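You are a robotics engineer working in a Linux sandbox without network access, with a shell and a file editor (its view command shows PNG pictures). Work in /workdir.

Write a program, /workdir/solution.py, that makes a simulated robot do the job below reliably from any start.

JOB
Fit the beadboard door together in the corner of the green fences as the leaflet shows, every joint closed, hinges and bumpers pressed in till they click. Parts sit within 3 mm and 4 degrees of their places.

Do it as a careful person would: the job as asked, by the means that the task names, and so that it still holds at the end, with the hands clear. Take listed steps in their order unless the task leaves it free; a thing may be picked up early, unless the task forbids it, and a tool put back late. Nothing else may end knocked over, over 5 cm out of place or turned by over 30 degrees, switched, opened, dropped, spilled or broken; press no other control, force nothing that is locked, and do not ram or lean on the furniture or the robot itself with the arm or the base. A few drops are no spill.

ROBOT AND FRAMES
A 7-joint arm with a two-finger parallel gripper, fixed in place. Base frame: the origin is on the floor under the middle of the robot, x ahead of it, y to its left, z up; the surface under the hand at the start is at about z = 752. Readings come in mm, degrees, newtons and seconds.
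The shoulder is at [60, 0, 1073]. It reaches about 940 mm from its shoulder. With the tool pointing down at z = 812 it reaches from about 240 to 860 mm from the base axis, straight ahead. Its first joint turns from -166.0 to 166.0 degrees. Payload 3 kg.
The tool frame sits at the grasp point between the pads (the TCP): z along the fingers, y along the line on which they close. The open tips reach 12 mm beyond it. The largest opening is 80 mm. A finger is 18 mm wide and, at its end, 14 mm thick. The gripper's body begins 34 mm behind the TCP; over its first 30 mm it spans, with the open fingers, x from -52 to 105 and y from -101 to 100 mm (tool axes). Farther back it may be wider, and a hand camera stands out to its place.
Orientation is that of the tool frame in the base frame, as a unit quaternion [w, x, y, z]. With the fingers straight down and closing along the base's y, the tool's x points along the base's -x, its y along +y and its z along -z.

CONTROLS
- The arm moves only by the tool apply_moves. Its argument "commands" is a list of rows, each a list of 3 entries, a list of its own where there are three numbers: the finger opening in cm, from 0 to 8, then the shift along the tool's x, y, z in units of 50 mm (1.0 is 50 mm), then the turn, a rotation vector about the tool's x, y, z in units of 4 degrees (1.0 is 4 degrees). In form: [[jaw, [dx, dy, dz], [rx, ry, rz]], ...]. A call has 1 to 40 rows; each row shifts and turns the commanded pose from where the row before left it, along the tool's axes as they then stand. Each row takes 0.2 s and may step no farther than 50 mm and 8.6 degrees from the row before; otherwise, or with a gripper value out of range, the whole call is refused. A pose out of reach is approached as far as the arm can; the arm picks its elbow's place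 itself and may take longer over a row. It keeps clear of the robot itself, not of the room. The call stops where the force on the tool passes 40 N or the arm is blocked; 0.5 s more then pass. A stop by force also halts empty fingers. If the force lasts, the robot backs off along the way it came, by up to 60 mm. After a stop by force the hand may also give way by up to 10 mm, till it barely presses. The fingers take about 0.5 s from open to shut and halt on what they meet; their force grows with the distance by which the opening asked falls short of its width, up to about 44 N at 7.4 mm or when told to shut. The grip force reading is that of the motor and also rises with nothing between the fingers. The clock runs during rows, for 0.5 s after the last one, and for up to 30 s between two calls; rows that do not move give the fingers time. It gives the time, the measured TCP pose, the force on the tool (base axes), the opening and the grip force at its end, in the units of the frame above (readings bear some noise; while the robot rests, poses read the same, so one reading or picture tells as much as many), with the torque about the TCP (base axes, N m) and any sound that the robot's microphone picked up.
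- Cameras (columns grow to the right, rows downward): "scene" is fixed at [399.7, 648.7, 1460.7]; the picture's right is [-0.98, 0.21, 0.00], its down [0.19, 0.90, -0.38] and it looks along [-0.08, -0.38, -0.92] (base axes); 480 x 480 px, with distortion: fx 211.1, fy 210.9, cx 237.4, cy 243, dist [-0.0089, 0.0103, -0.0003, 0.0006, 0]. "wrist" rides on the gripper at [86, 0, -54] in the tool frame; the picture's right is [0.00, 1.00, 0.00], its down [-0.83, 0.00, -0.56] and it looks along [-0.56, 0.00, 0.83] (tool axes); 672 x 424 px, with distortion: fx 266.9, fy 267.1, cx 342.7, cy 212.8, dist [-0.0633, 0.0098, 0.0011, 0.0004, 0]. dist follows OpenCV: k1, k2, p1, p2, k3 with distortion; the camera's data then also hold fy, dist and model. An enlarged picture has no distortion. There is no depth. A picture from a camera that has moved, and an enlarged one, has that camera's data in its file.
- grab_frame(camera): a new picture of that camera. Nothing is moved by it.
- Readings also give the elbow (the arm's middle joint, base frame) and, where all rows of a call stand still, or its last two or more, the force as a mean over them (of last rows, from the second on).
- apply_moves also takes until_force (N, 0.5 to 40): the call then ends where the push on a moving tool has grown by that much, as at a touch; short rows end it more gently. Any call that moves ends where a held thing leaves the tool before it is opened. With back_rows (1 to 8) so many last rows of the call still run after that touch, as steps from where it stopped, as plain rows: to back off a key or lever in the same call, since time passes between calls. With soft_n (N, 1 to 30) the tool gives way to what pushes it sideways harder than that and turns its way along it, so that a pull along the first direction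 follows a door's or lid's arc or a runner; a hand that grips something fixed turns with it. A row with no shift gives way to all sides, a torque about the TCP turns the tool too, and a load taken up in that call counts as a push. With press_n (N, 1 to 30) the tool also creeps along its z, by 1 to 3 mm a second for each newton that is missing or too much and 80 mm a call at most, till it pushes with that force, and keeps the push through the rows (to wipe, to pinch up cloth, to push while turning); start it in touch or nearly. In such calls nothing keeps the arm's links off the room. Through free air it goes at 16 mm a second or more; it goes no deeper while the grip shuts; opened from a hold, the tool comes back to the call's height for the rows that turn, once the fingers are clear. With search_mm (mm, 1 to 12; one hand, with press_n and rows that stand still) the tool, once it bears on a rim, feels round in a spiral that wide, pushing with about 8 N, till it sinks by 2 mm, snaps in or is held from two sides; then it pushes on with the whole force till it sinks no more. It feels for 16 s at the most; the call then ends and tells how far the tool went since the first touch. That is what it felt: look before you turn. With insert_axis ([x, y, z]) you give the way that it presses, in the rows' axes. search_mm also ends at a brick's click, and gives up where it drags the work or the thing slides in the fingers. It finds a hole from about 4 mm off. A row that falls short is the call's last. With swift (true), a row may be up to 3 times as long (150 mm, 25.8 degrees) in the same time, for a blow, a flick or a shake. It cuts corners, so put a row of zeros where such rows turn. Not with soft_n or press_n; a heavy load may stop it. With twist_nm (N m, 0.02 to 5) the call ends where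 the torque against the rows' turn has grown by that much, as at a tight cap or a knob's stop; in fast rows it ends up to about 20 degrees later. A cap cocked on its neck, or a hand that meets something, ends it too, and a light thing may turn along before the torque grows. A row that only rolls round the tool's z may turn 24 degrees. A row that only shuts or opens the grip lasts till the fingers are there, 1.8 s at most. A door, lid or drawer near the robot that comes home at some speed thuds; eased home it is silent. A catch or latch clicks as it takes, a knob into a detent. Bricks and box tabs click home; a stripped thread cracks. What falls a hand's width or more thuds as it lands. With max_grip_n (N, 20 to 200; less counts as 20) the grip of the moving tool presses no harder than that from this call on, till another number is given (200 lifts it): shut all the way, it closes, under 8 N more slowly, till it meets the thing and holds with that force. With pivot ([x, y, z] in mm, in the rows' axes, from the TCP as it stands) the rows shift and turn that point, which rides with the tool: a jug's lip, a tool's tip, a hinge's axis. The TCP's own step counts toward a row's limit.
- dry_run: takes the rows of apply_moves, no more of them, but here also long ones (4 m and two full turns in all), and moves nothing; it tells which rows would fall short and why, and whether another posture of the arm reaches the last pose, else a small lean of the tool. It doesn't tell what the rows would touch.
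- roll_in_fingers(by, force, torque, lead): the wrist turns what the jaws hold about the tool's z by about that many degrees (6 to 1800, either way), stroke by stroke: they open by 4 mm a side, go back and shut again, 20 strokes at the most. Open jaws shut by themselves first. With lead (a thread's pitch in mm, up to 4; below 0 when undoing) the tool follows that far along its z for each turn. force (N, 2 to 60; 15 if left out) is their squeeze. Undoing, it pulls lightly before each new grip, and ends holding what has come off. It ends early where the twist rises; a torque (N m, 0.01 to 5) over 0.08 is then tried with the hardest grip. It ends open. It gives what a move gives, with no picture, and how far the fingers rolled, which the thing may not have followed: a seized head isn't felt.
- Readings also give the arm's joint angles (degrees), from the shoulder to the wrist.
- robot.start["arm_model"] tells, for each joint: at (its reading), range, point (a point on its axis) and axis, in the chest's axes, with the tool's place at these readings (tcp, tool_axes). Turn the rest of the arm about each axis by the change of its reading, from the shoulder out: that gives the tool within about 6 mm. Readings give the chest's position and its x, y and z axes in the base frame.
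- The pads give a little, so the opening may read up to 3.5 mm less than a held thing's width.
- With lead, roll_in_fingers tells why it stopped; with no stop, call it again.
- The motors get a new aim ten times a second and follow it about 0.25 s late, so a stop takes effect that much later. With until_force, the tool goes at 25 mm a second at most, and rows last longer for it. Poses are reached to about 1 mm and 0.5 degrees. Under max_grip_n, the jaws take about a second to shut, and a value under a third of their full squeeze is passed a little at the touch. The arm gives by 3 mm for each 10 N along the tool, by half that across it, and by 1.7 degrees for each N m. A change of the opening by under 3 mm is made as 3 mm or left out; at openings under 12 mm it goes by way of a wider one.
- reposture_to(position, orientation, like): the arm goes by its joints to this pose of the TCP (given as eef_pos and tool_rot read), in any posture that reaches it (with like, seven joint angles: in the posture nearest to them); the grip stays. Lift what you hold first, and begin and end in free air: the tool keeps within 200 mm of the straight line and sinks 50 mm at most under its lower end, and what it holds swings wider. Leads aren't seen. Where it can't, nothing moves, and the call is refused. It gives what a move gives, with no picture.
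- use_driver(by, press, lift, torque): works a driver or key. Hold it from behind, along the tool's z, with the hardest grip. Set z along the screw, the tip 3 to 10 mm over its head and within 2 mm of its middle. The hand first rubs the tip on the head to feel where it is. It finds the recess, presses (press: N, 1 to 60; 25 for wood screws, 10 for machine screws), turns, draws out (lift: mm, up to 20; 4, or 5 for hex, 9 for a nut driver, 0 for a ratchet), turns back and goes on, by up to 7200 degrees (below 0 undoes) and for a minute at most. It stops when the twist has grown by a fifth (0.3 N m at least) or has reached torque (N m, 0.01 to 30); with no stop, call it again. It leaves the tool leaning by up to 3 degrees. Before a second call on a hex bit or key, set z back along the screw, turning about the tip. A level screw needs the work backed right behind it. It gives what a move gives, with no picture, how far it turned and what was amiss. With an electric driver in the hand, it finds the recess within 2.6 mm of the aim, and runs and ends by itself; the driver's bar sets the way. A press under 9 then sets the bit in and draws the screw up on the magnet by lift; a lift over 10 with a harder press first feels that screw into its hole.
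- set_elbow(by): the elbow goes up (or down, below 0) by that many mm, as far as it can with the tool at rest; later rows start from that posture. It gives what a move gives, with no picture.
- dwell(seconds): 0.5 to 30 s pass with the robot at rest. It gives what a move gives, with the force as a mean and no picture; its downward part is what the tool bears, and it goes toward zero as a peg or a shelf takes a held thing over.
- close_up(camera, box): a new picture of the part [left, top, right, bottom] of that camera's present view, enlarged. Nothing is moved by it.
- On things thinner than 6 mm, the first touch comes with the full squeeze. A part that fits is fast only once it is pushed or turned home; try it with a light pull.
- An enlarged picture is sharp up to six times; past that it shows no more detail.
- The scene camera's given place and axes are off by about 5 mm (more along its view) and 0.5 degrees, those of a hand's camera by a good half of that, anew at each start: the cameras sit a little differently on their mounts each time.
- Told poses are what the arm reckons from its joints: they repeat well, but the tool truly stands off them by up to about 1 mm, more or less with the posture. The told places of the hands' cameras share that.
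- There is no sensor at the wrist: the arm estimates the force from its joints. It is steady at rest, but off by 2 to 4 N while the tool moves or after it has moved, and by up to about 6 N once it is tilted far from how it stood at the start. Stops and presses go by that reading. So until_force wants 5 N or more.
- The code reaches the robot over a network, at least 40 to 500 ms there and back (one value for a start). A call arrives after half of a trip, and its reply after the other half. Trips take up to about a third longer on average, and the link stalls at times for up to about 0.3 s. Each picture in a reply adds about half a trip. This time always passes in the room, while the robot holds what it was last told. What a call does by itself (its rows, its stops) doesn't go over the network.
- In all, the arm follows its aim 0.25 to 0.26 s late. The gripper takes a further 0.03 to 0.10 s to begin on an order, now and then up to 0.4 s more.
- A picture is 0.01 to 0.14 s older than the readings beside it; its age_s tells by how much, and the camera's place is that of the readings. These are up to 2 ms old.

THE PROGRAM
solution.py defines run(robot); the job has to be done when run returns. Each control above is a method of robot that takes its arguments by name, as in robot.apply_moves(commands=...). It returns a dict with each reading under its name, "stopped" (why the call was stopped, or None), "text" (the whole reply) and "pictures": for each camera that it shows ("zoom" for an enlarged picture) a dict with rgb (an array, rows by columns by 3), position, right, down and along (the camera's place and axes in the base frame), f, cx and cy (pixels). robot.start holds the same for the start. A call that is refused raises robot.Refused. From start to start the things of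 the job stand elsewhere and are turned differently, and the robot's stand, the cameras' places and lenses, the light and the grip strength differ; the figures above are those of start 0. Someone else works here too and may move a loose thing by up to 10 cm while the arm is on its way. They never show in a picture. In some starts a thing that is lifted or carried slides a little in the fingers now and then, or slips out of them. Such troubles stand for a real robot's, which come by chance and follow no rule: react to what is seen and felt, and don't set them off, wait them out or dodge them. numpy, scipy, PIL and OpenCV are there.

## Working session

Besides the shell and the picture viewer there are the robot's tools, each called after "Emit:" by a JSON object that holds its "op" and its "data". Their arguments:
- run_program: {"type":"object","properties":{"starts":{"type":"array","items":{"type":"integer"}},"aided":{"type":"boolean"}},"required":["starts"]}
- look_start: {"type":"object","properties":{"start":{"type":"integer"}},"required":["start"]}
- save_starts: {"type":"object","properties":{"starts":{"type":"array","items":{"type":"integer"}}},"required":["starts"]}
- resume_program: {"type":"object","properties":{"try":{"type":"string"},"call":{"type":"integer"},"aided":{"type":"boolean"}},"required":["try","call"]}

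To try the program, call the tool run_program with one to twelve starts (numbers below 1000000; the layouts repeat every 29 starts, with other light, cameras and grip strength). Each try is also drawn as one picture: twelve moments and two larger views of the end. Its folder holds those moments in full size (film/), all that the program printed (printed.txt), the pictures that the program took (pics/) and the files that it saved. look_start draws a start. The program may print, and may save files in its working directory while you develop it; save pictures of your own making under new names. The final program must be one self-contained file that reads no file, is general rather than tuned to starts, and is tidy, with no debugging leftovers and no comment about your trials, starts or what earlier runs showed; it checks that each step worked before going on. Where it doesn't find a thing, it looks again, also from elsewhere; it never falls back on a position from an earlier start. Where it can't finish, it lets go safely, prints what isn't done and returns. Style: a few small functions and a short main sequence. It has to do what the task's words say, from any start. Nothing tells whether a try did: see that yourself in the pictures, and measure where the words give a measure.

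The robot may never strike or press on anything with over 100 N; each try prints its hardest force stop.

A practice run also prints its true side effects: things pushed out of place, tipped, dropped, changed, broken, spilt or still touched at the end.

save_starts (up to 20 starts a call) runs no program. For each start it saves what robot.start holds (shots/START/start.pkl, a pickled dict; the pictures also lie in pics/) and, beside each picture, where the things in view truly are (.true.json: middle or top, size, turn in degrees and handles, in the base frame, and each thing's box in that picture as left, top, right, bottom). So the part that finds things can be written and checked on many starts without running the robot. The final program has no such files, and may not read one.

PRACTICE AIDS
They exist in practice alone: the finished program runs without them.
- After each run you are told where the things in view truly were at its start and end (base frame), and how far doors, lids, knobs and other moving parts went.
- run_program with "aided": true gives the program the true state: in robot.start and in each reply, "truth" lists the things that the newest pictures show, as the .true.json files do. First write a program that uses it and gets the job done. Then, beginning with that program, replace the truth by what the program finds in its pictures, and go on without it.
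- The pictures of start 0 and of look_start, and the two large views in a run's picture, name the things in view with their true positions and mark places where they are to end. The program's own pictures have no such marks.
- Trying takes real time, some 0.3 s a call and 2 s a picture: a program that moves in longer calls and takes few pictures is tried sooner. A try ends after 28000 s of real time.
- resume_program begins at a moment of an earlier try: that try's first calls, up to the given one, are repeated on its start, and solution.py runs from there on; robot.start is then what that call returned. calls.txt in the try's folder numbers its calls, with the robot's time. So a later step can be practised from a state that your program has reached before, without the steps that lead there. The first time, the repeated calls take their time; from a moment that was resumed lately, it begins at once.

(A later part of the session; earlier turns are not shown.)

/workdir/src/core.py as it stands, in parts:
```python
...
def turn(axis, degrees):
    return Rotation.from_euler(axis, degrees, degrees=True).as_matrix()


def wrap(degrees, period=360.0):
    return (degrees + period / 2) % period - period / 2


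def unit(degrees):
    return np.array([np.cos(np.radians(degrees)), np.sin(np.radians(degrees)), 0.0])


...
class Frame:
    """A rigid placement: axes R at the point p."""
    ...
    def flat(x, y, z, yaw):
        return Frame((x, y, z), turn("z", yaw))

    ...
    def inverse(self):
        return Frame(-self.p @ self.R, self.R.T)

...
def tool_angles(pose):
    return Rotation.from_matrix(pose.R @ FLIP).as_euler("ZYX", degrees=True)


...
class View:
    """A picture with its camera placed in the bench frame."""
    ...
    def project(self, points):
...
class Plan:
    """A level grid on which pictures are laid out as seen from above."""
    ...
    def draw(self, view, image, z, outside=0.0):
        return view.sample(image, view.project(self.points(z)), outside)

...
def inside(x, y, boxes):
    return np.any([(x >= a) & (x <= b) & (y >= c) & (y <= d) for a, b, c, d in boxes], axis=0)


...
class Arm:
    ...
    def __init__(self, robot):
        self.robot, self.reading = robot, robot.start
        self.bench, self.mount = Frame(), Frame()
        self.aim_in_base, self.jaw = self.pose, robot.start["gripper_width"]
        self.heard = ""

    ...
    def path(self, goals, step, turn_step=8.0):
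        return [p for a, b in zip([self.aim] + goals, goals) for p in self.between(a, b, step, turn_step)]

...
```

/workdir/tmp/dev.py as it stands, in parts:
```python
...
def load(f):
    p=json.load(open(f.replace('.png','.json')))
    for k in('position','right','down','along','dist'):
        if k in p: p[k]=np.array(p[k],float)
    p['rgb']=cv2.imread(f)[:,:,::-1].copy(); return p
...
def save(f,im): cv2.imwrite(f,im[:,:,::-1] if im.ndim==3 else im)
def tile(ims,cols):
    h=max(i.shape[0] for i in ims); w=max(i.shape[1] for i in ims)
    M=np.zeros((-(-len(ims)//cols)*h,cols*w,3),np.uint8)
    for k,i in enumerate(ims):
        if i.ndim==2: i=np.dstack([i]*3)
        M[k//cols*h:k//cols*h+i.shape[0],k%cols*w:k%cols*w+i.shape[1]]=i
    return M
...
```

Emit:
{"op": "run_program", "data": {"starts": [1,3,6,8,14,21,24,27], "aided": true}}

```text
start 1: the program ran to its end; ended at 47 s after 34 calls; force stops 0; side effects: none; picture: runs/017_start1/film.png
truly, at the start (base frame, mm): hinge stile middle [200.0, 544.0, 749.0], turned -41.0 degrees; closing stile middle [552.0, 192.0, 749.0], turned 136.0 degrees; door rail middle [114.0, 576.0, 749.0], turned -45.0 degrees; door rail middle [796.0, 308.0, 749.0], turned 30.0 degrees; beadboard slat middle [37.0, 655.0, 746.0], turned -43.0 degrees; beadboard slat middle [576.0, 92.0, 746.0], turned -51.0 degrees; beadboard slat middle [323.0, 805.0, 746.0], turned 62.0 degrees; beadboard slat middle [-91.0, 687.0, 746.0], turned 104.0 degrees; press-in hinge middle [765.0, 44.0, 758.0], turned 157.0 degrees; press-in hinge middle [722.0, -74.0, 758.0], turned -104.0 degrees; door bumper middle [525.0, 242.0, 746.0], turned -134.0 degrees; door bumper middle [752.0, 184.0, 746.0],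 turned -112.0 degrees; bumper holder middle [635.0, -41.0, 748.0], turned 45.0 degrees
truly, at the end (base frame, mm): hinge stile middle [200.0, 544.0, 749.0], turned -41.0 degrees; closing stile middle [552.0, 192.0, 749.0], turned 136.0 degrees; door rail middle [114.0, 576.0, 749.0], turned -45.0 degrees; door rail middle [796.0, 308.0, 749.0], turned 30.0 degrees; beadboard slat middle [37.0, 655.0, 746.0], turned -43.0 degrees; beadboard slat middle [576.0, 92.0, 746.0], turned -51.0 degrees; beadboard slat middle [323.0, 805.0, 746.0], turned 62.0 degrees; beadboard slat middle [-91.0, 687.0, 746.0], turned 104.0 degrees; press-in hinge middle [765.0, 44.0, 758.0], turned 157.0 degrees; press-in hinge middle [722.0, -74.0, 758.0], turned -104.0 degrees; door bumper middle [525.0, 242.0, 746.0], turned -134.0 degrees; door bumper middle [752.0, 184.0, 746.0], turned -112.0 degrees; bumper holder middle [635.0, -41.0, 748.0], turned 45.0 degrees

start 3: the program ran to its end; ended at 51 s after 34 calls; force stops 0; side effects: none; picture: runs/017_start3/film.png
truly, at the start (base frame, mm): hinge stile middle [266.0, 522.0, 749.0], turned -42.0 degrees; closing stile middle [578.0, 188.0, 749.0], turned 138.0 degrees; door rail middle [174.0, 561.0, 749.0], turned -38.0 degrees; door rail middle [611.0, 92.0, 749.0], turned 131.0 degrees; beadboard slat middle [127.0, 627.0, 746.0], turned -47.0 degrees; beadboard slat middle [809.0, -48.0, 746.0], turned 127.0 degrees; beadboard slat middle [300.0, 729.0, 746.0], turned -133.0 degrees; beadboard slat middle [69.0, 714.0, 746.0], turned 117.0 degrees; press-in hinge middle [784.0, 237.0, 758.0], turned 82.0 degrees; press-in hinge middle [778.0, 91.0, 758.0], turned 120.0 degrees; door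 bumper middle [672.0, 56.0, 746.0], turned -89.0 degrees; door bumper middle [632.0, -18.0, 746.0], turned -135.0 degrees
truly, at the end (base frame, mm): hinge stile middle [266.0, 522.0, 749.0], turned -42.0 degrees; closing stile middle [578.0, 188.0, 749.0], turned 138.0 degrees; door rail middle [174.0, 561.0, 749.0], turned -38.0 degrees; door rail middle [611.0, 92.0, 749.0], turned 131.0 degrees; beadboard slat middle [127.0, 627.0, 746.0], turned -47.0 degrees; beadboard slat middle [809.0, -48.0, 746.0], turned 127.0 degrees; beadboard slat middle [300.0, 729.0, 746.0], turned -133.0 degrees; beadboard slat middle [69.0, 714.0, 746.0], turned 117.0 degrees; press-in hinge middle [784.0, 237.0, 758.0], turned 82.0 degrees; press-in hinge middle [778.0, 91.0, 758.0], turned 120.0 degrees; door bumper middle [672.0, 56.0, 746.0], turned -89.0 degrees; door bumper middle [632.0, -18.0, 746.0], turned -135.0 degrees; bumper holder middle [706.0, -41.0, 748.0], turned 45.0 degrees

start 6: the program ran to its end; ended at 46 s after 34 calls; force stops 0; side effects: none; picture: runs/017_start6/film.png
truly, at the start (base frame, mm): hinge stile middle [202.0, 595.0, 749.0], turned -38.0 degrees; closing stile middle [659.0, 350.0, 749.0], turned -43.0 degrees; door rail middle [440.0, 621.0, 749.0], turned -139.0 degrees; door rail middle [483.0, 156.0, 749.0], turned 127.0 degrees; beadboard slat middle [35.0, 610.0, 746.0], turned 141.0 degrees; beadboard slat middle [586.0, 61.0, 746.0], turned -65.0 degrees; beadboard slat middle [152.0, 825.0, 746.0], turned -79.0 degrees; beadboard slat middle [-58.0, 709.0, 746.0], turned 122.0 degrees; press-in hinge middle [745.0, -19.0, 758.0], turned -85.0 degrees; press-in hinge middle [818.0, 167.0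, 758.0], turned 143.0 degrees; door bumper middle [730.0, 165.0, 746.0], turned -44.0 degrees; door bumper middle [738.0, 117.0, 746.0], turned -55.0 degrees
truly, at the end (base frame, mm): hinge stile middle [202.0, 595.0, 749.0], turned -38.0 degrees; closing stile middle [659.0, 350.0, 749.0], turned -43.0 degrees; door rail middle [440.0, 621.0, 749.0], turned -139.0 degrees; door rail middle [483.0, 156.0, 749.0], turned 127.0 degrees; beadboard slat middle [35.0, 610.0, 746.0], turned 141.0 degrees; beadboard slat middle [586.0, 61.0, 746.0], turned -65.0 degrees; beadboard slat middle [152.0, 825.0, 746.0], turned -79.0 degrees; beadboard slat middle [-58.0, 709.0, 746.0], turned 122.0 degrees; press-in hinge middle [745.0, -19.0, 758.0], turned -85.0 degrees; press-in hinge middle [818.0, 167.0, 758.0], turned 143.0 degrees; door bumper middle [730.0, 165.0, 746.0], turned -44.0 degrees; door bumper middle [738.0, 117.0, 746.0], turned -55.0 degrees; bumper holder middle [635.0, -41.0, 748.0], turned 45.0 degrees

start 8: the program ran to its end; ended at 43 s after 34 calls; force stops 0; side effects: none; picture: runs/017_start8/film.png
truly, at the start (base frame, mm): hinge stile middle [308.0, 480.0, 749.0], turned -46.0 degrees; closing stile middle [668.0, 186.0, 749.0], turned -46.0 degrees; door rail middle [191.0, 516.0, 749.0], turned -58.0 degrees; door rail middle [683.0, 66.0, 749.0], turned 139.0 degrees; beadboard slat middle [468.0, 723.0, 746.0], turned 78.0 degrees; beadboard slat middle [728.0, 2.0, 746.0], turned -48.0 degrees; beadboard slat middle [236.0, 677.0, 746.0], turned 52.0 degrees; beadboard slat middle [64.0, 632.0, 746.0], turned -61.0 degrees; press-in hinge middle [880.0, -19.0, 758.0], turned -71.0 degrees; press-in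 hinge middle [888.0, 212.0, 758.0], turned 70.0 degrees; door bumper middle [562.0, 5.0, 746.0], turned -134.0 degrees; door bumper middle [753.0, -142.0, 746.0], turned 51.0 degrees
truly, at the end (base frame, mm): hinge stile middle [308.0, 480.0, 749.0], turned -46.0 degrees; closing stile middle [668.0, 186.0, 749.0], turned -46.0 degrees; door rail middle [191.0, 516.0, 749.0], turned -58.0 degrees; door rail middle [683.0, 66.0, 749.0], turned 139.0 degrees; beadboard slat middle [468.0, 723.0, 746.0], turned 78.0 degrees; beadboard slat middle [728.0, 2.0, 746.0], turned -48.0 degrees; beadboard slat middle [236.0, 677.0, 746.0], turned 52.0 degrees; beadboard slat middle [64.0, 632.0, 746.0], turned -61.0 degrees; press-in hinge middle [880.0, -19.0, 758.0], turned -71.0 degrees; press-in hinge middle [888.0, 212.0, 758.0], turned 70.0 degrees; door bumper middle [562.0, 5.0, 746.0], turned -134.0 degrees; door bumper middle [753.0, -142.0, 746.0], turned 51.0 degrees; bumper holder middle [741.0, -76.0, 748.0], turned 45.0 degrees

start 14: the program crashed; ended at 1 s after 1 calls; force stops 0; side effects: none; picture: runs/017_start14/film.png
truly, at the start (base frame, mm): hinge stile middle [249.0, 601.0, 749.0], turned -43.0 degrees; closing stile middle [608.0, 282.0, 749.0], turned 138.0 degrees; door rail middle [159.0, 629.0, 749.0], turned -48.0 degrees; door rail middle [632.0, 162.0, 749.0], turned 141.0 degrees; beadboard slat middle [96.0, 671.0, 746.0], turned -43.0 degrees; beadboard slat middle [668.0, 88.0, 746.0], turned -46.0 degrees; beadboard slat middle [224.0, 840.0, 746.0], turned 20.0 degrees; beadboard slat middle [-19.0, 752.0, 746.0], turned -80.0 degrees; press-in hinge middle [897.0, 181.0, 758.0], turned -18.0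 degrees; press-in hinge middle [761.0, 291.0, 758.0], turned -119.0 degrees; door bumper middle [854.0, 336.0, 746.0], turned 55.0 degrees; door bumper middle [821.0, 91.0, 746.0], turned 85.0 degrees; bumper holder middle [706.0, 30.0, 748.0], turned 45.0 degrees
truly, at the end (base frame, mm): hinge stile middle [249.0, 601.0, 749.0], turned -43.0 degrees; closing stile middle [608.0, 282.0, 749.0], turned 138.0 degrees; door rail middle [159.0, 629.0, 749.0], turned -48.0 degrees; door rail middle [632.0, 162.0, 749.0], turned 141.0 degrees; beadboard slat middle [96.0, 671.0, 746.0], turned -43.0 degrees; beadboard slat middle [668.0, 88.0, 746.0], turned -46.0 degrees; beadboard slat middle [224.0, 840.0, 746.0], turned 20.0 degrees; beadboard slat middle [-19.0, 752.0, 746.0], turned -80.0 degrees; press-in hinge middle [897.0, 181.0, 758.0], turned -18.0 degrees; press-in hinge middle [761.0, 291.0, 758.0], turned -119.0 degrees; door bumper middle [854.0, 336.0, 746.0], turned 55.0 degrees; door bumper middle [821.0, 91.0, 746.0], turned 85.0 degrees; bumper holder middle [706.0, 30.0, 748.0], turned 45.0 degrees
Traceback (most recent call last):
  File "solution.py", line 5, in run
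    arm=setup(robot); pics=[]; T={}
  File "<string>", line 21, in setup
  File "<string>", line 75, in _move
  File "<string>", line 237, in move
Refused: 8.02 is not a number from 0 to 8

start 21: the program ran to its end; ended at 41 s after 34 calls; force stops 0; side effects: none; picture: runs/017_start21/film.png
truly, at the start (base frame, mm): hinge stile middle [240.0, 574.0, 749.0], turned -38.0 degrees; closing stile middle [621.0, 396.0, 749.0], turned 43.0 degrees; door rail middle [76.0, 564.0, 749.0], turned -40.0 degrees; door rail middle [558.0, 148.0, 749.0], turned 105.0 degrees; beadboard slat middle [40.0, 640.0, 746.0], turned -45.0 degrees; beadboard slat middle [639.0, 48.0, 746.0], turned -45.0 degrees; beadboard slat middle [181.0, 784.0, 746.0], turned -80.0 degrees; beadboard slat middle [-31.0, 725.0, 746.0], turned 106.0 degrees; press-in hinge middle [749.0, 28.0, 758.0], turned 165.0 degrees; press-in hinge middle [808.0, 170.0, 758.0], turned -127.0 degrees; door bumper middle [378.0, 109.0, 746.0], turned -11.0 degrees; door bumper middle [771.0, 370.0, 746.0], turned -86.0 degrees; bumper holder middle [635.0, -41.0, 748.0], turned 45.0 degrees
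truly, at the end (base frame, mm): hinge stile middle [240.0, 574.0, 749.0], turned -38.0 degrees; closing stile middle [621.0, 396.0, 749.0], turned 43.0 degrees; door rail middle [76.0, 564.0, 749.0], turned -40.0 degrees; door rail middle [558.0, 148.0, 749.0], turned 105.0 degrees; beadboard slat middle [40.0, 640.0, 746.0], turned -45.0 degrees; beadboard slat middle [639.0, 48.0, 746.0], turned -45.0 degrees; beadboard slat middle [181.0, 784.0, 746.0], turned -80.0 degrees; beadboard slat middle [-31.0, 725.0, 746.0], turned 106.0 degrees; press-in hinge middle [749.0, 28.0, 758.0], turned 165.0 degrees; press-in hinge middle [808.0, 170.0, 758.0], turned -127.0 degrees; door bumper middle [771.0, 370.0, 746.0], turned -86.0 degrees; bumper holder middle [635.0, -41.0, 748.0], turned 45.0 degrees

start 24: the program ran to its end; ended at 42 s after 34 calls; force stops 0; side effects: none; picture: runs/017_start24/film.png
truly, at the start (base frame, mm): hinge stile middle [333.0, 447.0, 749.0], turned -45.0 degrees; closing stile middle [666.0, 112.0, 749.0], turned 131.0 degrees; door rail middle [249.0, 485.0, 749.0], turned -35.0 degrees; door rail middle [709.0, 33.0, 749.0], turned 137.0 degrees; beadboard slat middle [156.0, 529.0, 746.0], turned -51.0 degrees; beadboard slat middle [764.0, -29.0, 746.0], turned -48.0 degrees; beadboard slat middle [435.0, 665.0, 746.0], turned -162.0 degrees; beadboard slat middle [152.0, 683.0, 746.0], turned 116.0 degrees; press-in hinge middle [824.0, 250.0, 758.0], turned 35.0 degrees; press-in hinge middle [918.0, 144.0, 758.0], turned 21.0 degrees; door bumper middle [656.0, -81.0, 746.0], turned 64.0 degrees; door bumper middle [914.0, -137.0, 746.0], turned 68.0 degrees
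truly, at the end (base frame, mm): hinge stile middle [333.0, 447.0, 749.0], turned -45.0 degrees; closing stile middle [666.0, 112.0, 749.0], turned 131.0 degrees; door rail middle [249.0, 485.0, 749.0], turned -35.0 degrees; door rail middle [709.0, 33.0, 749.0], turned 137.0 degrees; beadboard slat middle [156.0, 529.0, 746.0], turned -51.0 degrees; beadboard slat middle [764.0, -29.0, 746.0], turned -48.0 degrees; beadboard slat middle [435.0, 665.0, 746.0], turned -162.0 degrees; beadboard slat middle [152.0, 683.0, 746.0], turned 116.0 degrees; press-in hinge middle [824.0, 250.0, 758.0], turned 35.0 degrees; press-in hinge middle [918.0, 144.0, 758.0], turned 21.0 degrees; door bumper middle [656.0, -81.0, 746.0], turned 64.0 degrees; door bumper middle [914.0, -137.0, 746.0], turned 68.0 degrees; bumper holder middle [776.0, -112.0, 748.0], turned 45.0 degrees

start 27: the program ran to its end; ended at 45 s after 34 calls; force stops 0; side effects: none; picture: runs/017_start27/film.png
truly, at the start (base frame, mm): hinge stile middle [251.0, 567.0, 749.0], turned -43.0 degrees; closing stile middle [617.0, 286.0, 749.0], turned 132.0 degrees; door rail middle [204.0, 646.0, 749.0], turned -52.0 degrees; door rail middle [629.0, 164.0, 749.0], turned 132.0 degrees; beadboard slat middle [86.0, 675.0, 746.0], turned -43.0 degrees; beadboard slat middle [696.0, 123.0, 746.0], turned -47.0 degrees; beadboard slat middle [448.0, 779.0, 746.0], turned 25.0 degrees; beadboard slat middle [35.0, 747.0, 746.0], turned -55.0 degrees; press-in hinge middle [848.0, 59.0, 758.0], turned -83.0 degrees; press-in hinge middle [801.0, 315.0, 758.0], turned -82.0 degrees; door bumper middle [888.0, 179.0, 746.0], turned 142.0 degrees; bumper holder middle [706.0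, 30.0, 748.0], turned 45.0 degrees
truly, at the end (base frame, mm): hinge stile middle [251.0, 567.0, 749.0], turned -43.0 degrees; closing stile middle [617.0, 286.0, 749.0], turned 132.0 degrees; door rail middle [204.0, 646.0, 749.0], turned -52.0 degrees; door rail middle [629.0, 164.0, 749.0], turned 132.0 degrees; beadboard slat middle [86.0, 675.0, 746.0], turned -43.0 degrees; beadboard slat middle [696.0, 123.0, 746.0], turned -47.0 degrees; beadboard slat middle [448.0, 779.0, 746.0], turned 25.0 degrees; beadboard slat middle [35.0, 747.0, 746.0], turned -55.0 degrees; press-in hinge middle [848.0, 59.0, 758.0], turned -83.0 degrees; press-in hinge middle [801.0, 315.0, 758.0], turned -82.0 degrees; door bumper middle [737.0, -25.0, 746.0], turned 84.0 degrees; door bumper middle [888.0, 179.0, 746.0], turned 142.0 degrees; bumper holder middle [706.0, 30.0, 748.0], turned 45.0 degrees
```

```bash
cd /workdir && sed -i 's/self.aim_in_base, self.jaw = self.pose, robot.start\["gripper_width"\]/self.aim_in_base, self.jaw = self.pose, OPEN/' src/core.py && cat > tmp/dat.py <<'E'
import sys,pickle,glob; sys.path.insert(0,'/workdir/tmp'); sys.path.insert(0,'/workdir/src')
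from dev import save,tile,load,grid
exec(open('/workdir/src/core.py').read())
def data(d):
    D=pickle.load(open(d+'/data.pkl','rb')); b=Frame(*D['bench']); m=Frame(*D['mount'])
    views=[]
    for t,p,w,pose,tr in D['pics']:
        v=View(p,b,m,w); v.tag=t; v.tool=Frame(*pose); views.append(v)
    tr=[(t['name'],b.inverse()(t['centre']),wrap(t['yaw']-b.yaw),t['tilt'],t['size']) for t in D['truth']]
    return views,tr,b,m
E
python3 - <<'E'
exec(open('/workdir/tmp/dat.py').read())
V,T,b,m=data('/workdir/runs/017_start21')
save('/workdir/tmp/m1.png',tile([v.rgb.astype(np.uint8) for v in V if v.tag in('leaflet','survey')],2))
for t in T: print(t[0],t[1].round(),round(t[2]),t[3],t[4])
E
```

```text
hinge stile [-87. -91.   9.] 7 0 [54.0, 260.0, 19.0]
closing stile [309.  52.   9.] 88 0 [54.0, 260.0, 19.0]
door rail [-196. -213.    9.] 5 0 [54.0, 190.0, 19.0]
door rail [ 439. -168.    9.] 150 0 [54.0, 190.0, 19.0]
beadboard slat [-275. -185.    6.] 0 0 [43.0, 169.0, 13.0]
beadboard slat [ 567. -181.    6.] 0 0 [43.0, 169.0, 13.0]
beadboard slat [-277.   16.    6.] -35 0 [43.0, 169.0, 13.0]
beadboard slat [-385. -175.    6.] 151 0 [43.0, 169.0, 13.0]
press-in hinge [ 659. -118.   18.] -150 92 [38.0, 62.0, 81.0]
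press-in hinge [601.  24.  18.] -82 92 [38.0, 62.0, 81.0]
door bumper [433. 140.   6.] -41 90 [13.0, 13.0, 16.0]
door bumper [ 339. -322.    6.] 34 90 [13.0, 13.0, 16.0]
door leaflet [104. 239. 133.] 7 0 [420.0, 193.0, 265.0]
bumper holder [ 627. -247.    8.] 90 0 [90.0, 40.0, 16.0]
```

View /workdir/tmp/m1.png

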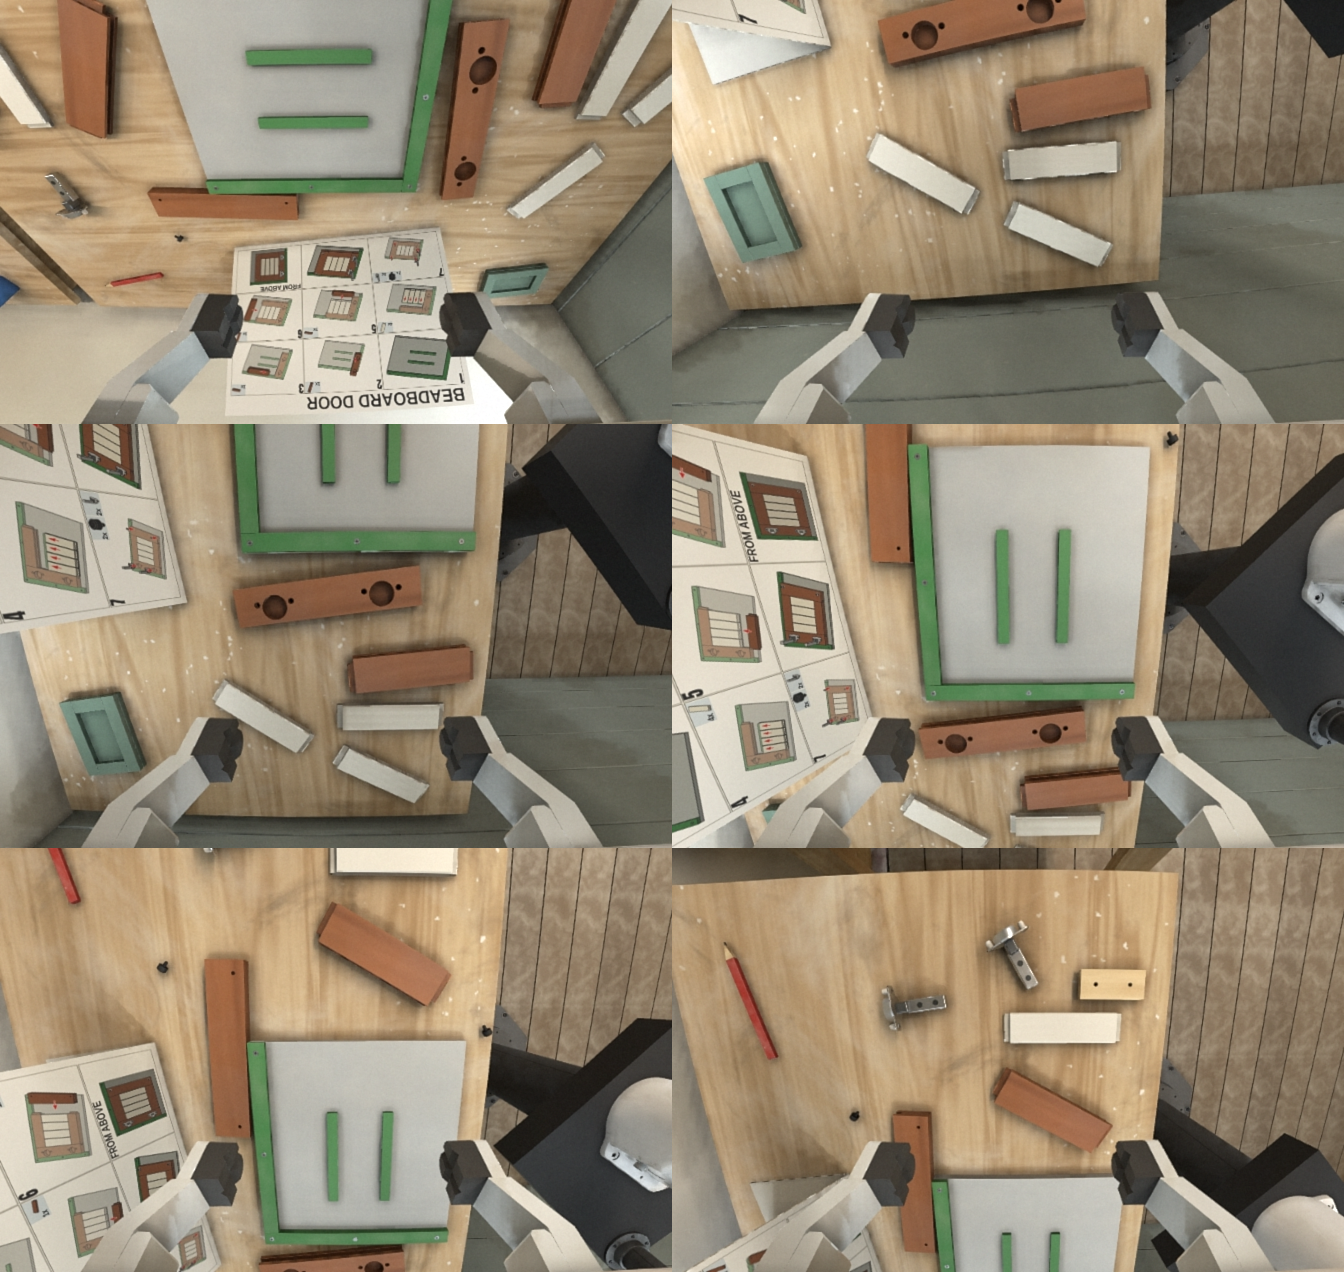

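```bash
cd /workdir && python3 - <<'E'
exec(open('/workdir/tmp/dat.py').read())
rows=[]
plan=Plan((-480,800,-350,260),2.6)
for s in (1,3,6,8,21,24,27):
    V,T,b,m=data(f'/workdir/runs/017_start{s}')
    V=[v for v in V if v.tag=='survey']
    W=np.stack([np.abs(plan.x-v.camera.p[0]+20) for v in V]).argmin(0)
    im=np.zeros(plan.x.shape+(3,),np.float32); f=np.zeros_like(im)
    for k,v in enumerate(V):
        o=plan.draw(v,cv2.GaussianBlur(v.rgb,(0,0),.7),14); L=np.log(o+8)
        F=np.dstack([L[...,0]-L[...,1],L[...,0]-L[...,2],L.mean(-1)])
        ok=(o.sum(-1)>0)&~inside(plan.x,plan.y,[BOARD,(-200,350,100,400)])&(abs(plan.x-v.camera.p[0])<200)
        med=np.median(F[ok],0)
        im[W==k]=o[W==k]; f[W==k]=(F-med)[W==k]
        if k==4: print(s,med.round(2),np.median(o[ok],0))
    rows+=[im.astype(np.uint8)[::-1],np.clip(128+f[...,0]*300,0,255).astype(np.uint8)[::-1],np.clip(128-f[...,1]*300,0,255).astype(np.uint8)[::-1]]
save('/workdir/tmp/m1.png',tile(rows,3))
E
```

```text
1 [0.13 0.36 4.95] [158.5737  137.93362 106.95701]
3 [0.21 0.52 5.11] [203.15482 162.7676  117.37736]
6 [0.12 0.31 4.9 ] [147.82137 130.29752 105.3264 ]
8 [0.15 0.4  4.97] [166.4849  140.64442 107.82551]
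21 [0.16 0.43 5.04] [182.13332 151.98618 114.70975]
24 [0.16 0.42 5.02] [177.68903  148.25252  112.049614]
27 [0.12 0.33 4.85] [141.39459  123.570435  98.14337 ]
```

View /workdir/tmp/m1.png

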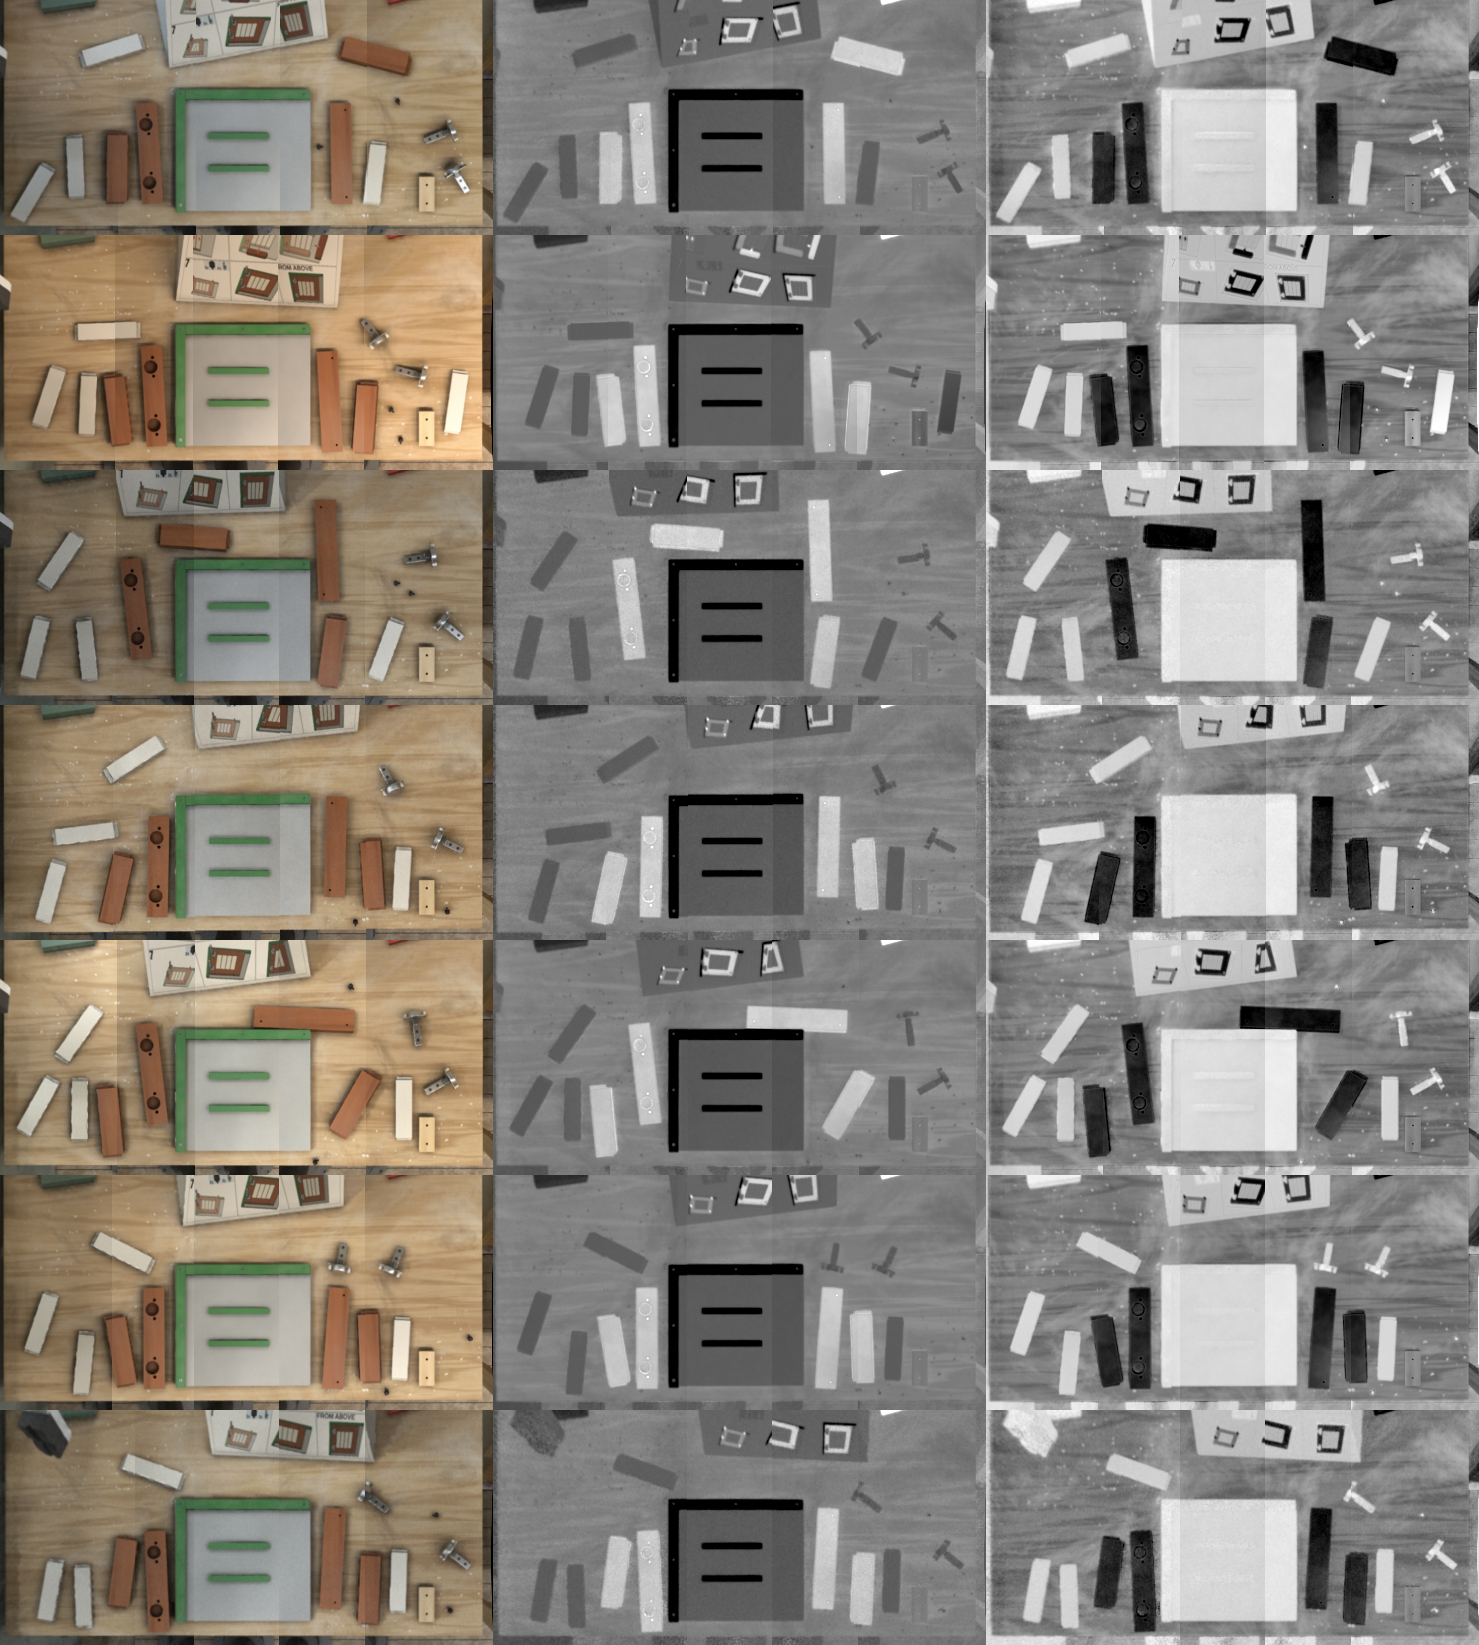

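```bash
cd /workdir && for s in 1 3 6 8 21 24 27; do echo $s; cut -c1-420 runs/017_start$s/log.txt; done; python3 - <<'E'
exec(open('/workdir/tmp/dat.py').read())
for s in (1,3,6,8,21,24,27):
    V,T,b,m=data(f'/workdir/runs/017_start{s}')
    print(s,b.p.round(1),round(b.yaw,1),b.inverse()(SHOULDER).round(),[(v.tool.p.round(),tool_angles(v.tool).round()) for v in V if v.tag=='survey'][0],[(t[1].round(),round(t[2])) for t in T if t[0]=='door leaflet'])
E
```

```text
1
!!STOP the pose was not reached t 33.5 p [-316.5 -112.5  309.4] a [1.754e+02 2.050e+01 1.000e-01] F [ 1.  -1.  -1.2] w 80.0 0.0 ['out of reach, approached as far as the arm can: row 13 (row 13: the arm is stretched; short by 24.0 mm and 5.0 degrees)']
   joints [97.9, 60.2, -14.5, 26.8, -0.9, 109.5, -41.8] [36.9, 314.1, 1161.0]
3
!!STOP the pose was not reached t 34.5 p [-317.1 -113.   309.2] a [175.4  20.5  -0.2] F [-1.  -0.6 -0.6] w 80.0 0.2 ['out of reach, approached as far as the arm can: row 13 (row 13: the arm is stretched; short by 23.0 mm and 5.0 degrees)']
   joints [81.5, 64.9, 35.1, 20.9, -45.1, 113.6, -40.7] [59.1, 317.9, 1146.2]
6
!!STOP the pose was not reached t 32.2 p [-316.9 -111.7  309. ] a [ 1.754e+02  2.050e+01 -1.000e-01] F [-0.2  1.1  0.8] w 80.0 0.1 ['out of reach, approached as far as the arm can: row 13 (row 13: the arm is stretched; short by 23.0 mm and 5.0 degrees)']
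   joints [97.1, 59.0, -10.6, 28.6, -4.3, 108.6, -41.0] [37.0, 312.1, 1166.0]
8
21
!!STOP the pose was not reached t 30.3 p [-316.2 -112.   309.6] a [ 1.754e+02  2.060e+01 -1.000e-01] F [0.  0.8 0.5] w 79.9 0.0 ['out of reach, approached as far as the arm can: row 13 (row 13: the arm is stretched; short by 23.0 mm and 5.0 degrees)']
   joints [97.0, 59.4, -10.9, 27.9, -4.1, 108.9, -41.2] [36.9, 313.1, 1164.0]
24
27
!!STOP the pose was not reached t 32.0 p [-218.6 -118.8  317.1] a [155.3  14.7  -0.3] F [ 0.3 -1.  -1.7] w 79.9 0.0 ['out of reach, approached as far as the arm can: row 10 (row 10: the arm is stretched; short by 20.0 mm and 4.0 degrees)']
   joints [71.3, 64.1, 45.4, 23.6, -46.6, 111.8, -24.0] [104.1, 312.0, 1158.9]
1 [364.8 576.  740.1] -45.1 [ 193. -623.  333.] (array([-317., -112.,  309.]), array([175.,  20.,   0.])) [(array([146., 222., 133.]), 11)]
3 [434.5 576.5 740.2] -45.1 [ 144. -672.  333.] (array([-317., -113.,  309.]), array([175.,  20.,  -0.])) [(array([191., 181., 133.]), -3)]
6 [364.3 576.3 740.2] -44.9 [ 192. -623.  333.] (array([-317., -112.,  309.]), array([175.,  21.,  -0.])) [(array([ 46., 250., 133.]), 2)]
8 [471.4 541.  741. ] -45.6 [  99. -672.  332.] (array([-339., -110.,  306.]), array([180.,  22.,  -0.])) [(array([227., 272., 132.]), 7)]
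21 [365.4 576.9 740.1] -44.9 [ 191. -624.  333.] (array([-316., -112.,  310.]), array([175.,  21.,  -0.])) [(array([104., 239., 133.]), 7)]
24 [505.1 506.  739.9] -45.2 [  45. -672.  333.] (array([-339., -110.,  307.]), array([-180.,   22.,   -0.])) [(array([191., 257., 133.]), 7)]
27 [434.3 647.3 739.9] -44.9 [ 192. -723.  333.] (array([-219., -119.,  317.]), array([155.,  15.,  -0.])) [(array([283., 237., 133.]), -3)]
```

```bash
cd /workdir && cat > src/vision.py <<'E'
# ---------------------------------------------------------------- shapes

def block(x0, x1, y0, y1, z0, z1):
    return np.array(list(itertools.product((x0, x1), (y0, y1), (z0, z1))), float)


def rod(x, y, *rings):
    """The corners of a round body along z, given as (radius, z) rings."""
    return np.array([(x, y, z) + radius * unit(angle) for radius, z in rings for angle in range(0, 360, 15)])


def ring(x, y, z, radius):
    points = rod(x, y, (radius, z + 0.05))
    return np.vstack([points, points[:1]])


class Solid:
    """A convex body."""

    def __init__(self, corners):
        self.corners, self.hull = corners, ConvexHull(corners)
        self.planes = self.hull.equations[np.unique(self.hull.equations.round(4), axis=0, return_index=True)[1]]

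    def gap(self, points):
        """How far the points lie outside (below 0: inside)."""
        return (points @ self.planes[:, :3].T + self.planes[:, 3]).max(-1)

    def hides(self, points, eye):
        height = points @ self.planes[:, :3].T + self.planes[:, 3] + 0.03
        rate = (eye - points) @ self.planes[:, :3].T
        crossing = -height / np.where(np.abs(rate) < 1e-9, 1e-9, rate)
        return np.where(rate < 0, crossing, 0).max(1).clip(0) < np.where(rate >= 0, crossing, 1).min(1).clip(max=1)

    def edges(self):
        """(start, end, one face's normal, the other's) for each edge."""
        normals = self.hull.equations[:, :3]
        for face, (corners, others) in enumerate(zip(self.hull.simplices, self.hull.neighbors)):
            for k, other in enumerate(others):
                if other > face and normals[face] @ normals[other] < 0.9999:
                    yield (*self.corners[np.delete(corners, k)], normals[face], normals[other])


class Shape:
    """What a thing looks like: convex bodies, lines drawn on them, and spots that show its colour."""

    def __init__(self, name, bodies, lines, colour, spots, pitch, period=360):
        self.name, self.colour, self.spots, self.pitch, self.period = name, colour, np.array(spots), pitch, period
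        self.solids = [Solid(body) for body in bodies]
        self.level = self.spots[:, 2].mean()
        edges = [edge for solid in self.solids for edge in solid.edges()]
        edges += [(a, b, up(1), up(-1)) for line in lines for a, b in zip(line, line[1:])]
        samples = []
        for a, b, one, other in edges:
            length = np.linalg.norm(b - a)
            count = max(1, round(length / pitch))
            samples += [(a + (b - a) * (k + 0.5) / count, (b - a) / length, one, other, [length / count] * 3)
                        for k in range(count)]
        samples = np.array(samples)
        buried = np.sum([solid.gap(samples[:, 0]) < 0.01 for solid in self.solids], axis=0) > 1
        self.points, self.tangents, self.one, self.other, lengths = np.moveaxis(samples[~buried], 1, 0)
        self.lengths = lengths[:, 0]
        self.corners = np.vstack(list(bodies) + list(lines))
        self.size = np.linalg.norm(self.corners[:, :2], axis=1).max()

    def outline(self, frame, eye):
        """Points, tangents and lengths of the edges that show from the eye."""
        eye = frame.inverse()(eye)
        rays = eye - self.points
        shown = np.flatnonzero((rays * self.one).sum(1) * (rays * self.other).sum(1) < 0)
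        for solid in self.solids:
            shown = shown[~solid.hides(self.points[shown], eye)]
        return frame(self.points[shown]), self.tangents[shown] @ frame.R.T, self.lengths[shown]


def spots(xs, ys, z):
    return list(itertools.product(xs, ys, [z]))


def stile(name, holes):
    return Shape(name, [block(-27, 27, -130, 130, 0, 19)], [ring(x, y, 19, radius) for x, y, radius in holes],
                 "brown", spots((-21, 21), range(-120, 121, 30), 19), 2.5)


def hinge(name, frame, colour_spots):
    """The bodies are given upright, with the origin where the cup meets the door's face."""
    bodies = [rod(0, 0, (17.3, -11.5), (17.3, 0)), rod(0, 0, (19, 0), (19, 2)), block(-2.5, 14.5, -31, 31, 0, 2),
              block(-10, 8, -7, 7, 2, 19.5), block(-16.3, -2, -8.5, 8.5, 16, 69.5)]
    bodies += [rod(6, y, (3, -10), (4, -8.5), (4, 0)) for y in (-24, 24)]
    dots = [Frame((-1.2, 0, z), turn("y", 90))(ring(0, 0, 0, 3.75)) for z in (33.8, 55.7)]
    return Shape(name, [frame(body) for body in bodies], [frame(dot) for dot in dots], "grey", frame(colour_spots), 1.5)


def bumper(name, frame, colour_spots):
    """The bodies are given upright, with the origin under the head."""
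    bodies = [rod(0, 0, (6.5, 0), (6.5, 8), (5.2, 9.5)), rod(0, 0, (1.7, -6.5), (2.5, -5.3), (2.5, 0))]
    return Shape(name, [frame(body) for body in bodies], [], "black", frame(colour_spots), 0.8)


# A hinge or a bumper lies with its tail, the end that will be on top, along x.
HINGE_LYING = Frame((-25, 0, 19.3), turn("y", 92.4) @ turn("z", 180))
BUMPER_LYING = Frame((-4.75, 0, 6.5), turn("y", 90) @ turn("z", 180))
HINGE_SPOTS = [(-2, 0, z) for z in range(22, 66, 6)] + [(8, 0, 10), (8, -24, 1), (8, 24, 1), (14, 0, -5)]
BUMPER_SPOTS = [(0, y, z) for y in (-3.5, 0, 3.5) for z in (2.5, 6.5)]
CUPS, BUMPER_HOLES = [(-4.5, 75), (-4.5, -75)], [(-13, 112), (-13, -112)]

HINGE_STILE = stile("hinge stile", [(x, y, 17.5) for x, y in CUPS]
                    + [(x + 6, y + side, 4.3) for x, y in CUPS for side in (-24, 24)])
CLOSING_STILE = stile("closing stile", [(x, y, 2.8) for x, y in BUMPER_HOLES])
RAIL = Shape("rail", [block(-27, 27, -86, 86, 0, 19), block(-27, 17, -95, 95, 6.4, 12.6)], [],
             "brown", spots((-21, 21), range(-80, 81, 32), 19), 2.5)
SLAT = Shape("slat", [np.vstack([block(-21.3, 21.3, -75, 75, 0, 11.7), block(-20.4, 20.4, -75, 75, 0, 12.7)]),
                      block(-19.5, 19.5, -84.5, 84.5, 0, 6)], [], "white", spots((-15, 15), range(-66, 67, 33), 12.7), 2.5, 180)
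HINGE = hinge("hinge", HINGE_LYING, HINGE_SPOTS)
BUMPER = bumper("bumper", BUMPER_LYING, BUMPER_SPOTS)
HOLDER = Shape("holder", [block(-20, 20, -45, 45, 0, 16)], [ring(0, y, 16, 2.8) for y in (-22, 22)],
               "wood", spots((-12, 12), (-36, 0, 36), 16), 2.5, 180)
SHEET = np.array([(-210, 25, 49), (-210, 0, 0), (210, 0, 0), (210, 25, 49)], float)
LEAFLET = Shape("leaflet", [], [SHEET], "white", spots(range(-200, 201, 20), [2.5], 5), 3.0)
TENT = np.array([(x, y, z) for x in (-210, 210) for y, z in ((0, 0), (135, 265), (193, 0))], float)
E
python3 - <<'E'
exec(open('/workdir/tmp/dat.py').read()); exec(open('/workdir/src/vision.py').read())
ims=[]
def tf(t):
    n,p,yaw=t[:3]
    if 'press' in n: return HINGE,Frame.flat(*(p-4*unit(yaw))[:2],0,yaw)
    if n=='door bumper': return BUMPER,Frame.flat(*(p-4.75*unit(yaw))[:2],0,yaw+180)
    if n=='bumper holder': return HOLDER,Frame.flat(*p[:2],0,yaw+90)
    if n=='door leaflet': return LEAFLET,Frame.flat(*(p-96.5*unit(yaw+90))[:2],0,yaw)
    return {'hinge stile':HINGE_STILE,'closing stile':CLOSING_STILE,'door rail':RAIL,'beadboard slat':SLAT}[n],Frame.flat(*p[:2],0,yaw)
V,T,b,m=data('/workdir/runs/017_start8')
for v in V:
    if v.tag in ('survey','hinge stile','closing stile'): continue
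    im=cv2.resize(v.rgb.astype(np.uint8),None,fx=1,fy=1)
    for t in T:
        sh,f=tf(t); P,_,_=sh.outline(f,v.camera.p)
        for u in v.project(P):
            if 0<=u[0]<671 and 0<=u[1]<421: im[int(u[1]+.5),int(u[0]+.5)]=(0,255,255)
    ims.append(im)
save('/workdir/tmp/m1.png',tile(ims[:8],2))
E
```

```text
Traceback (most recent call last):
  File "<stdin>", line 1, in <module>
  File "<string>", line 118, in <module>
  File "<string>", line 60, in __init__
ValueError: too many values to unpack (expected 5)
```

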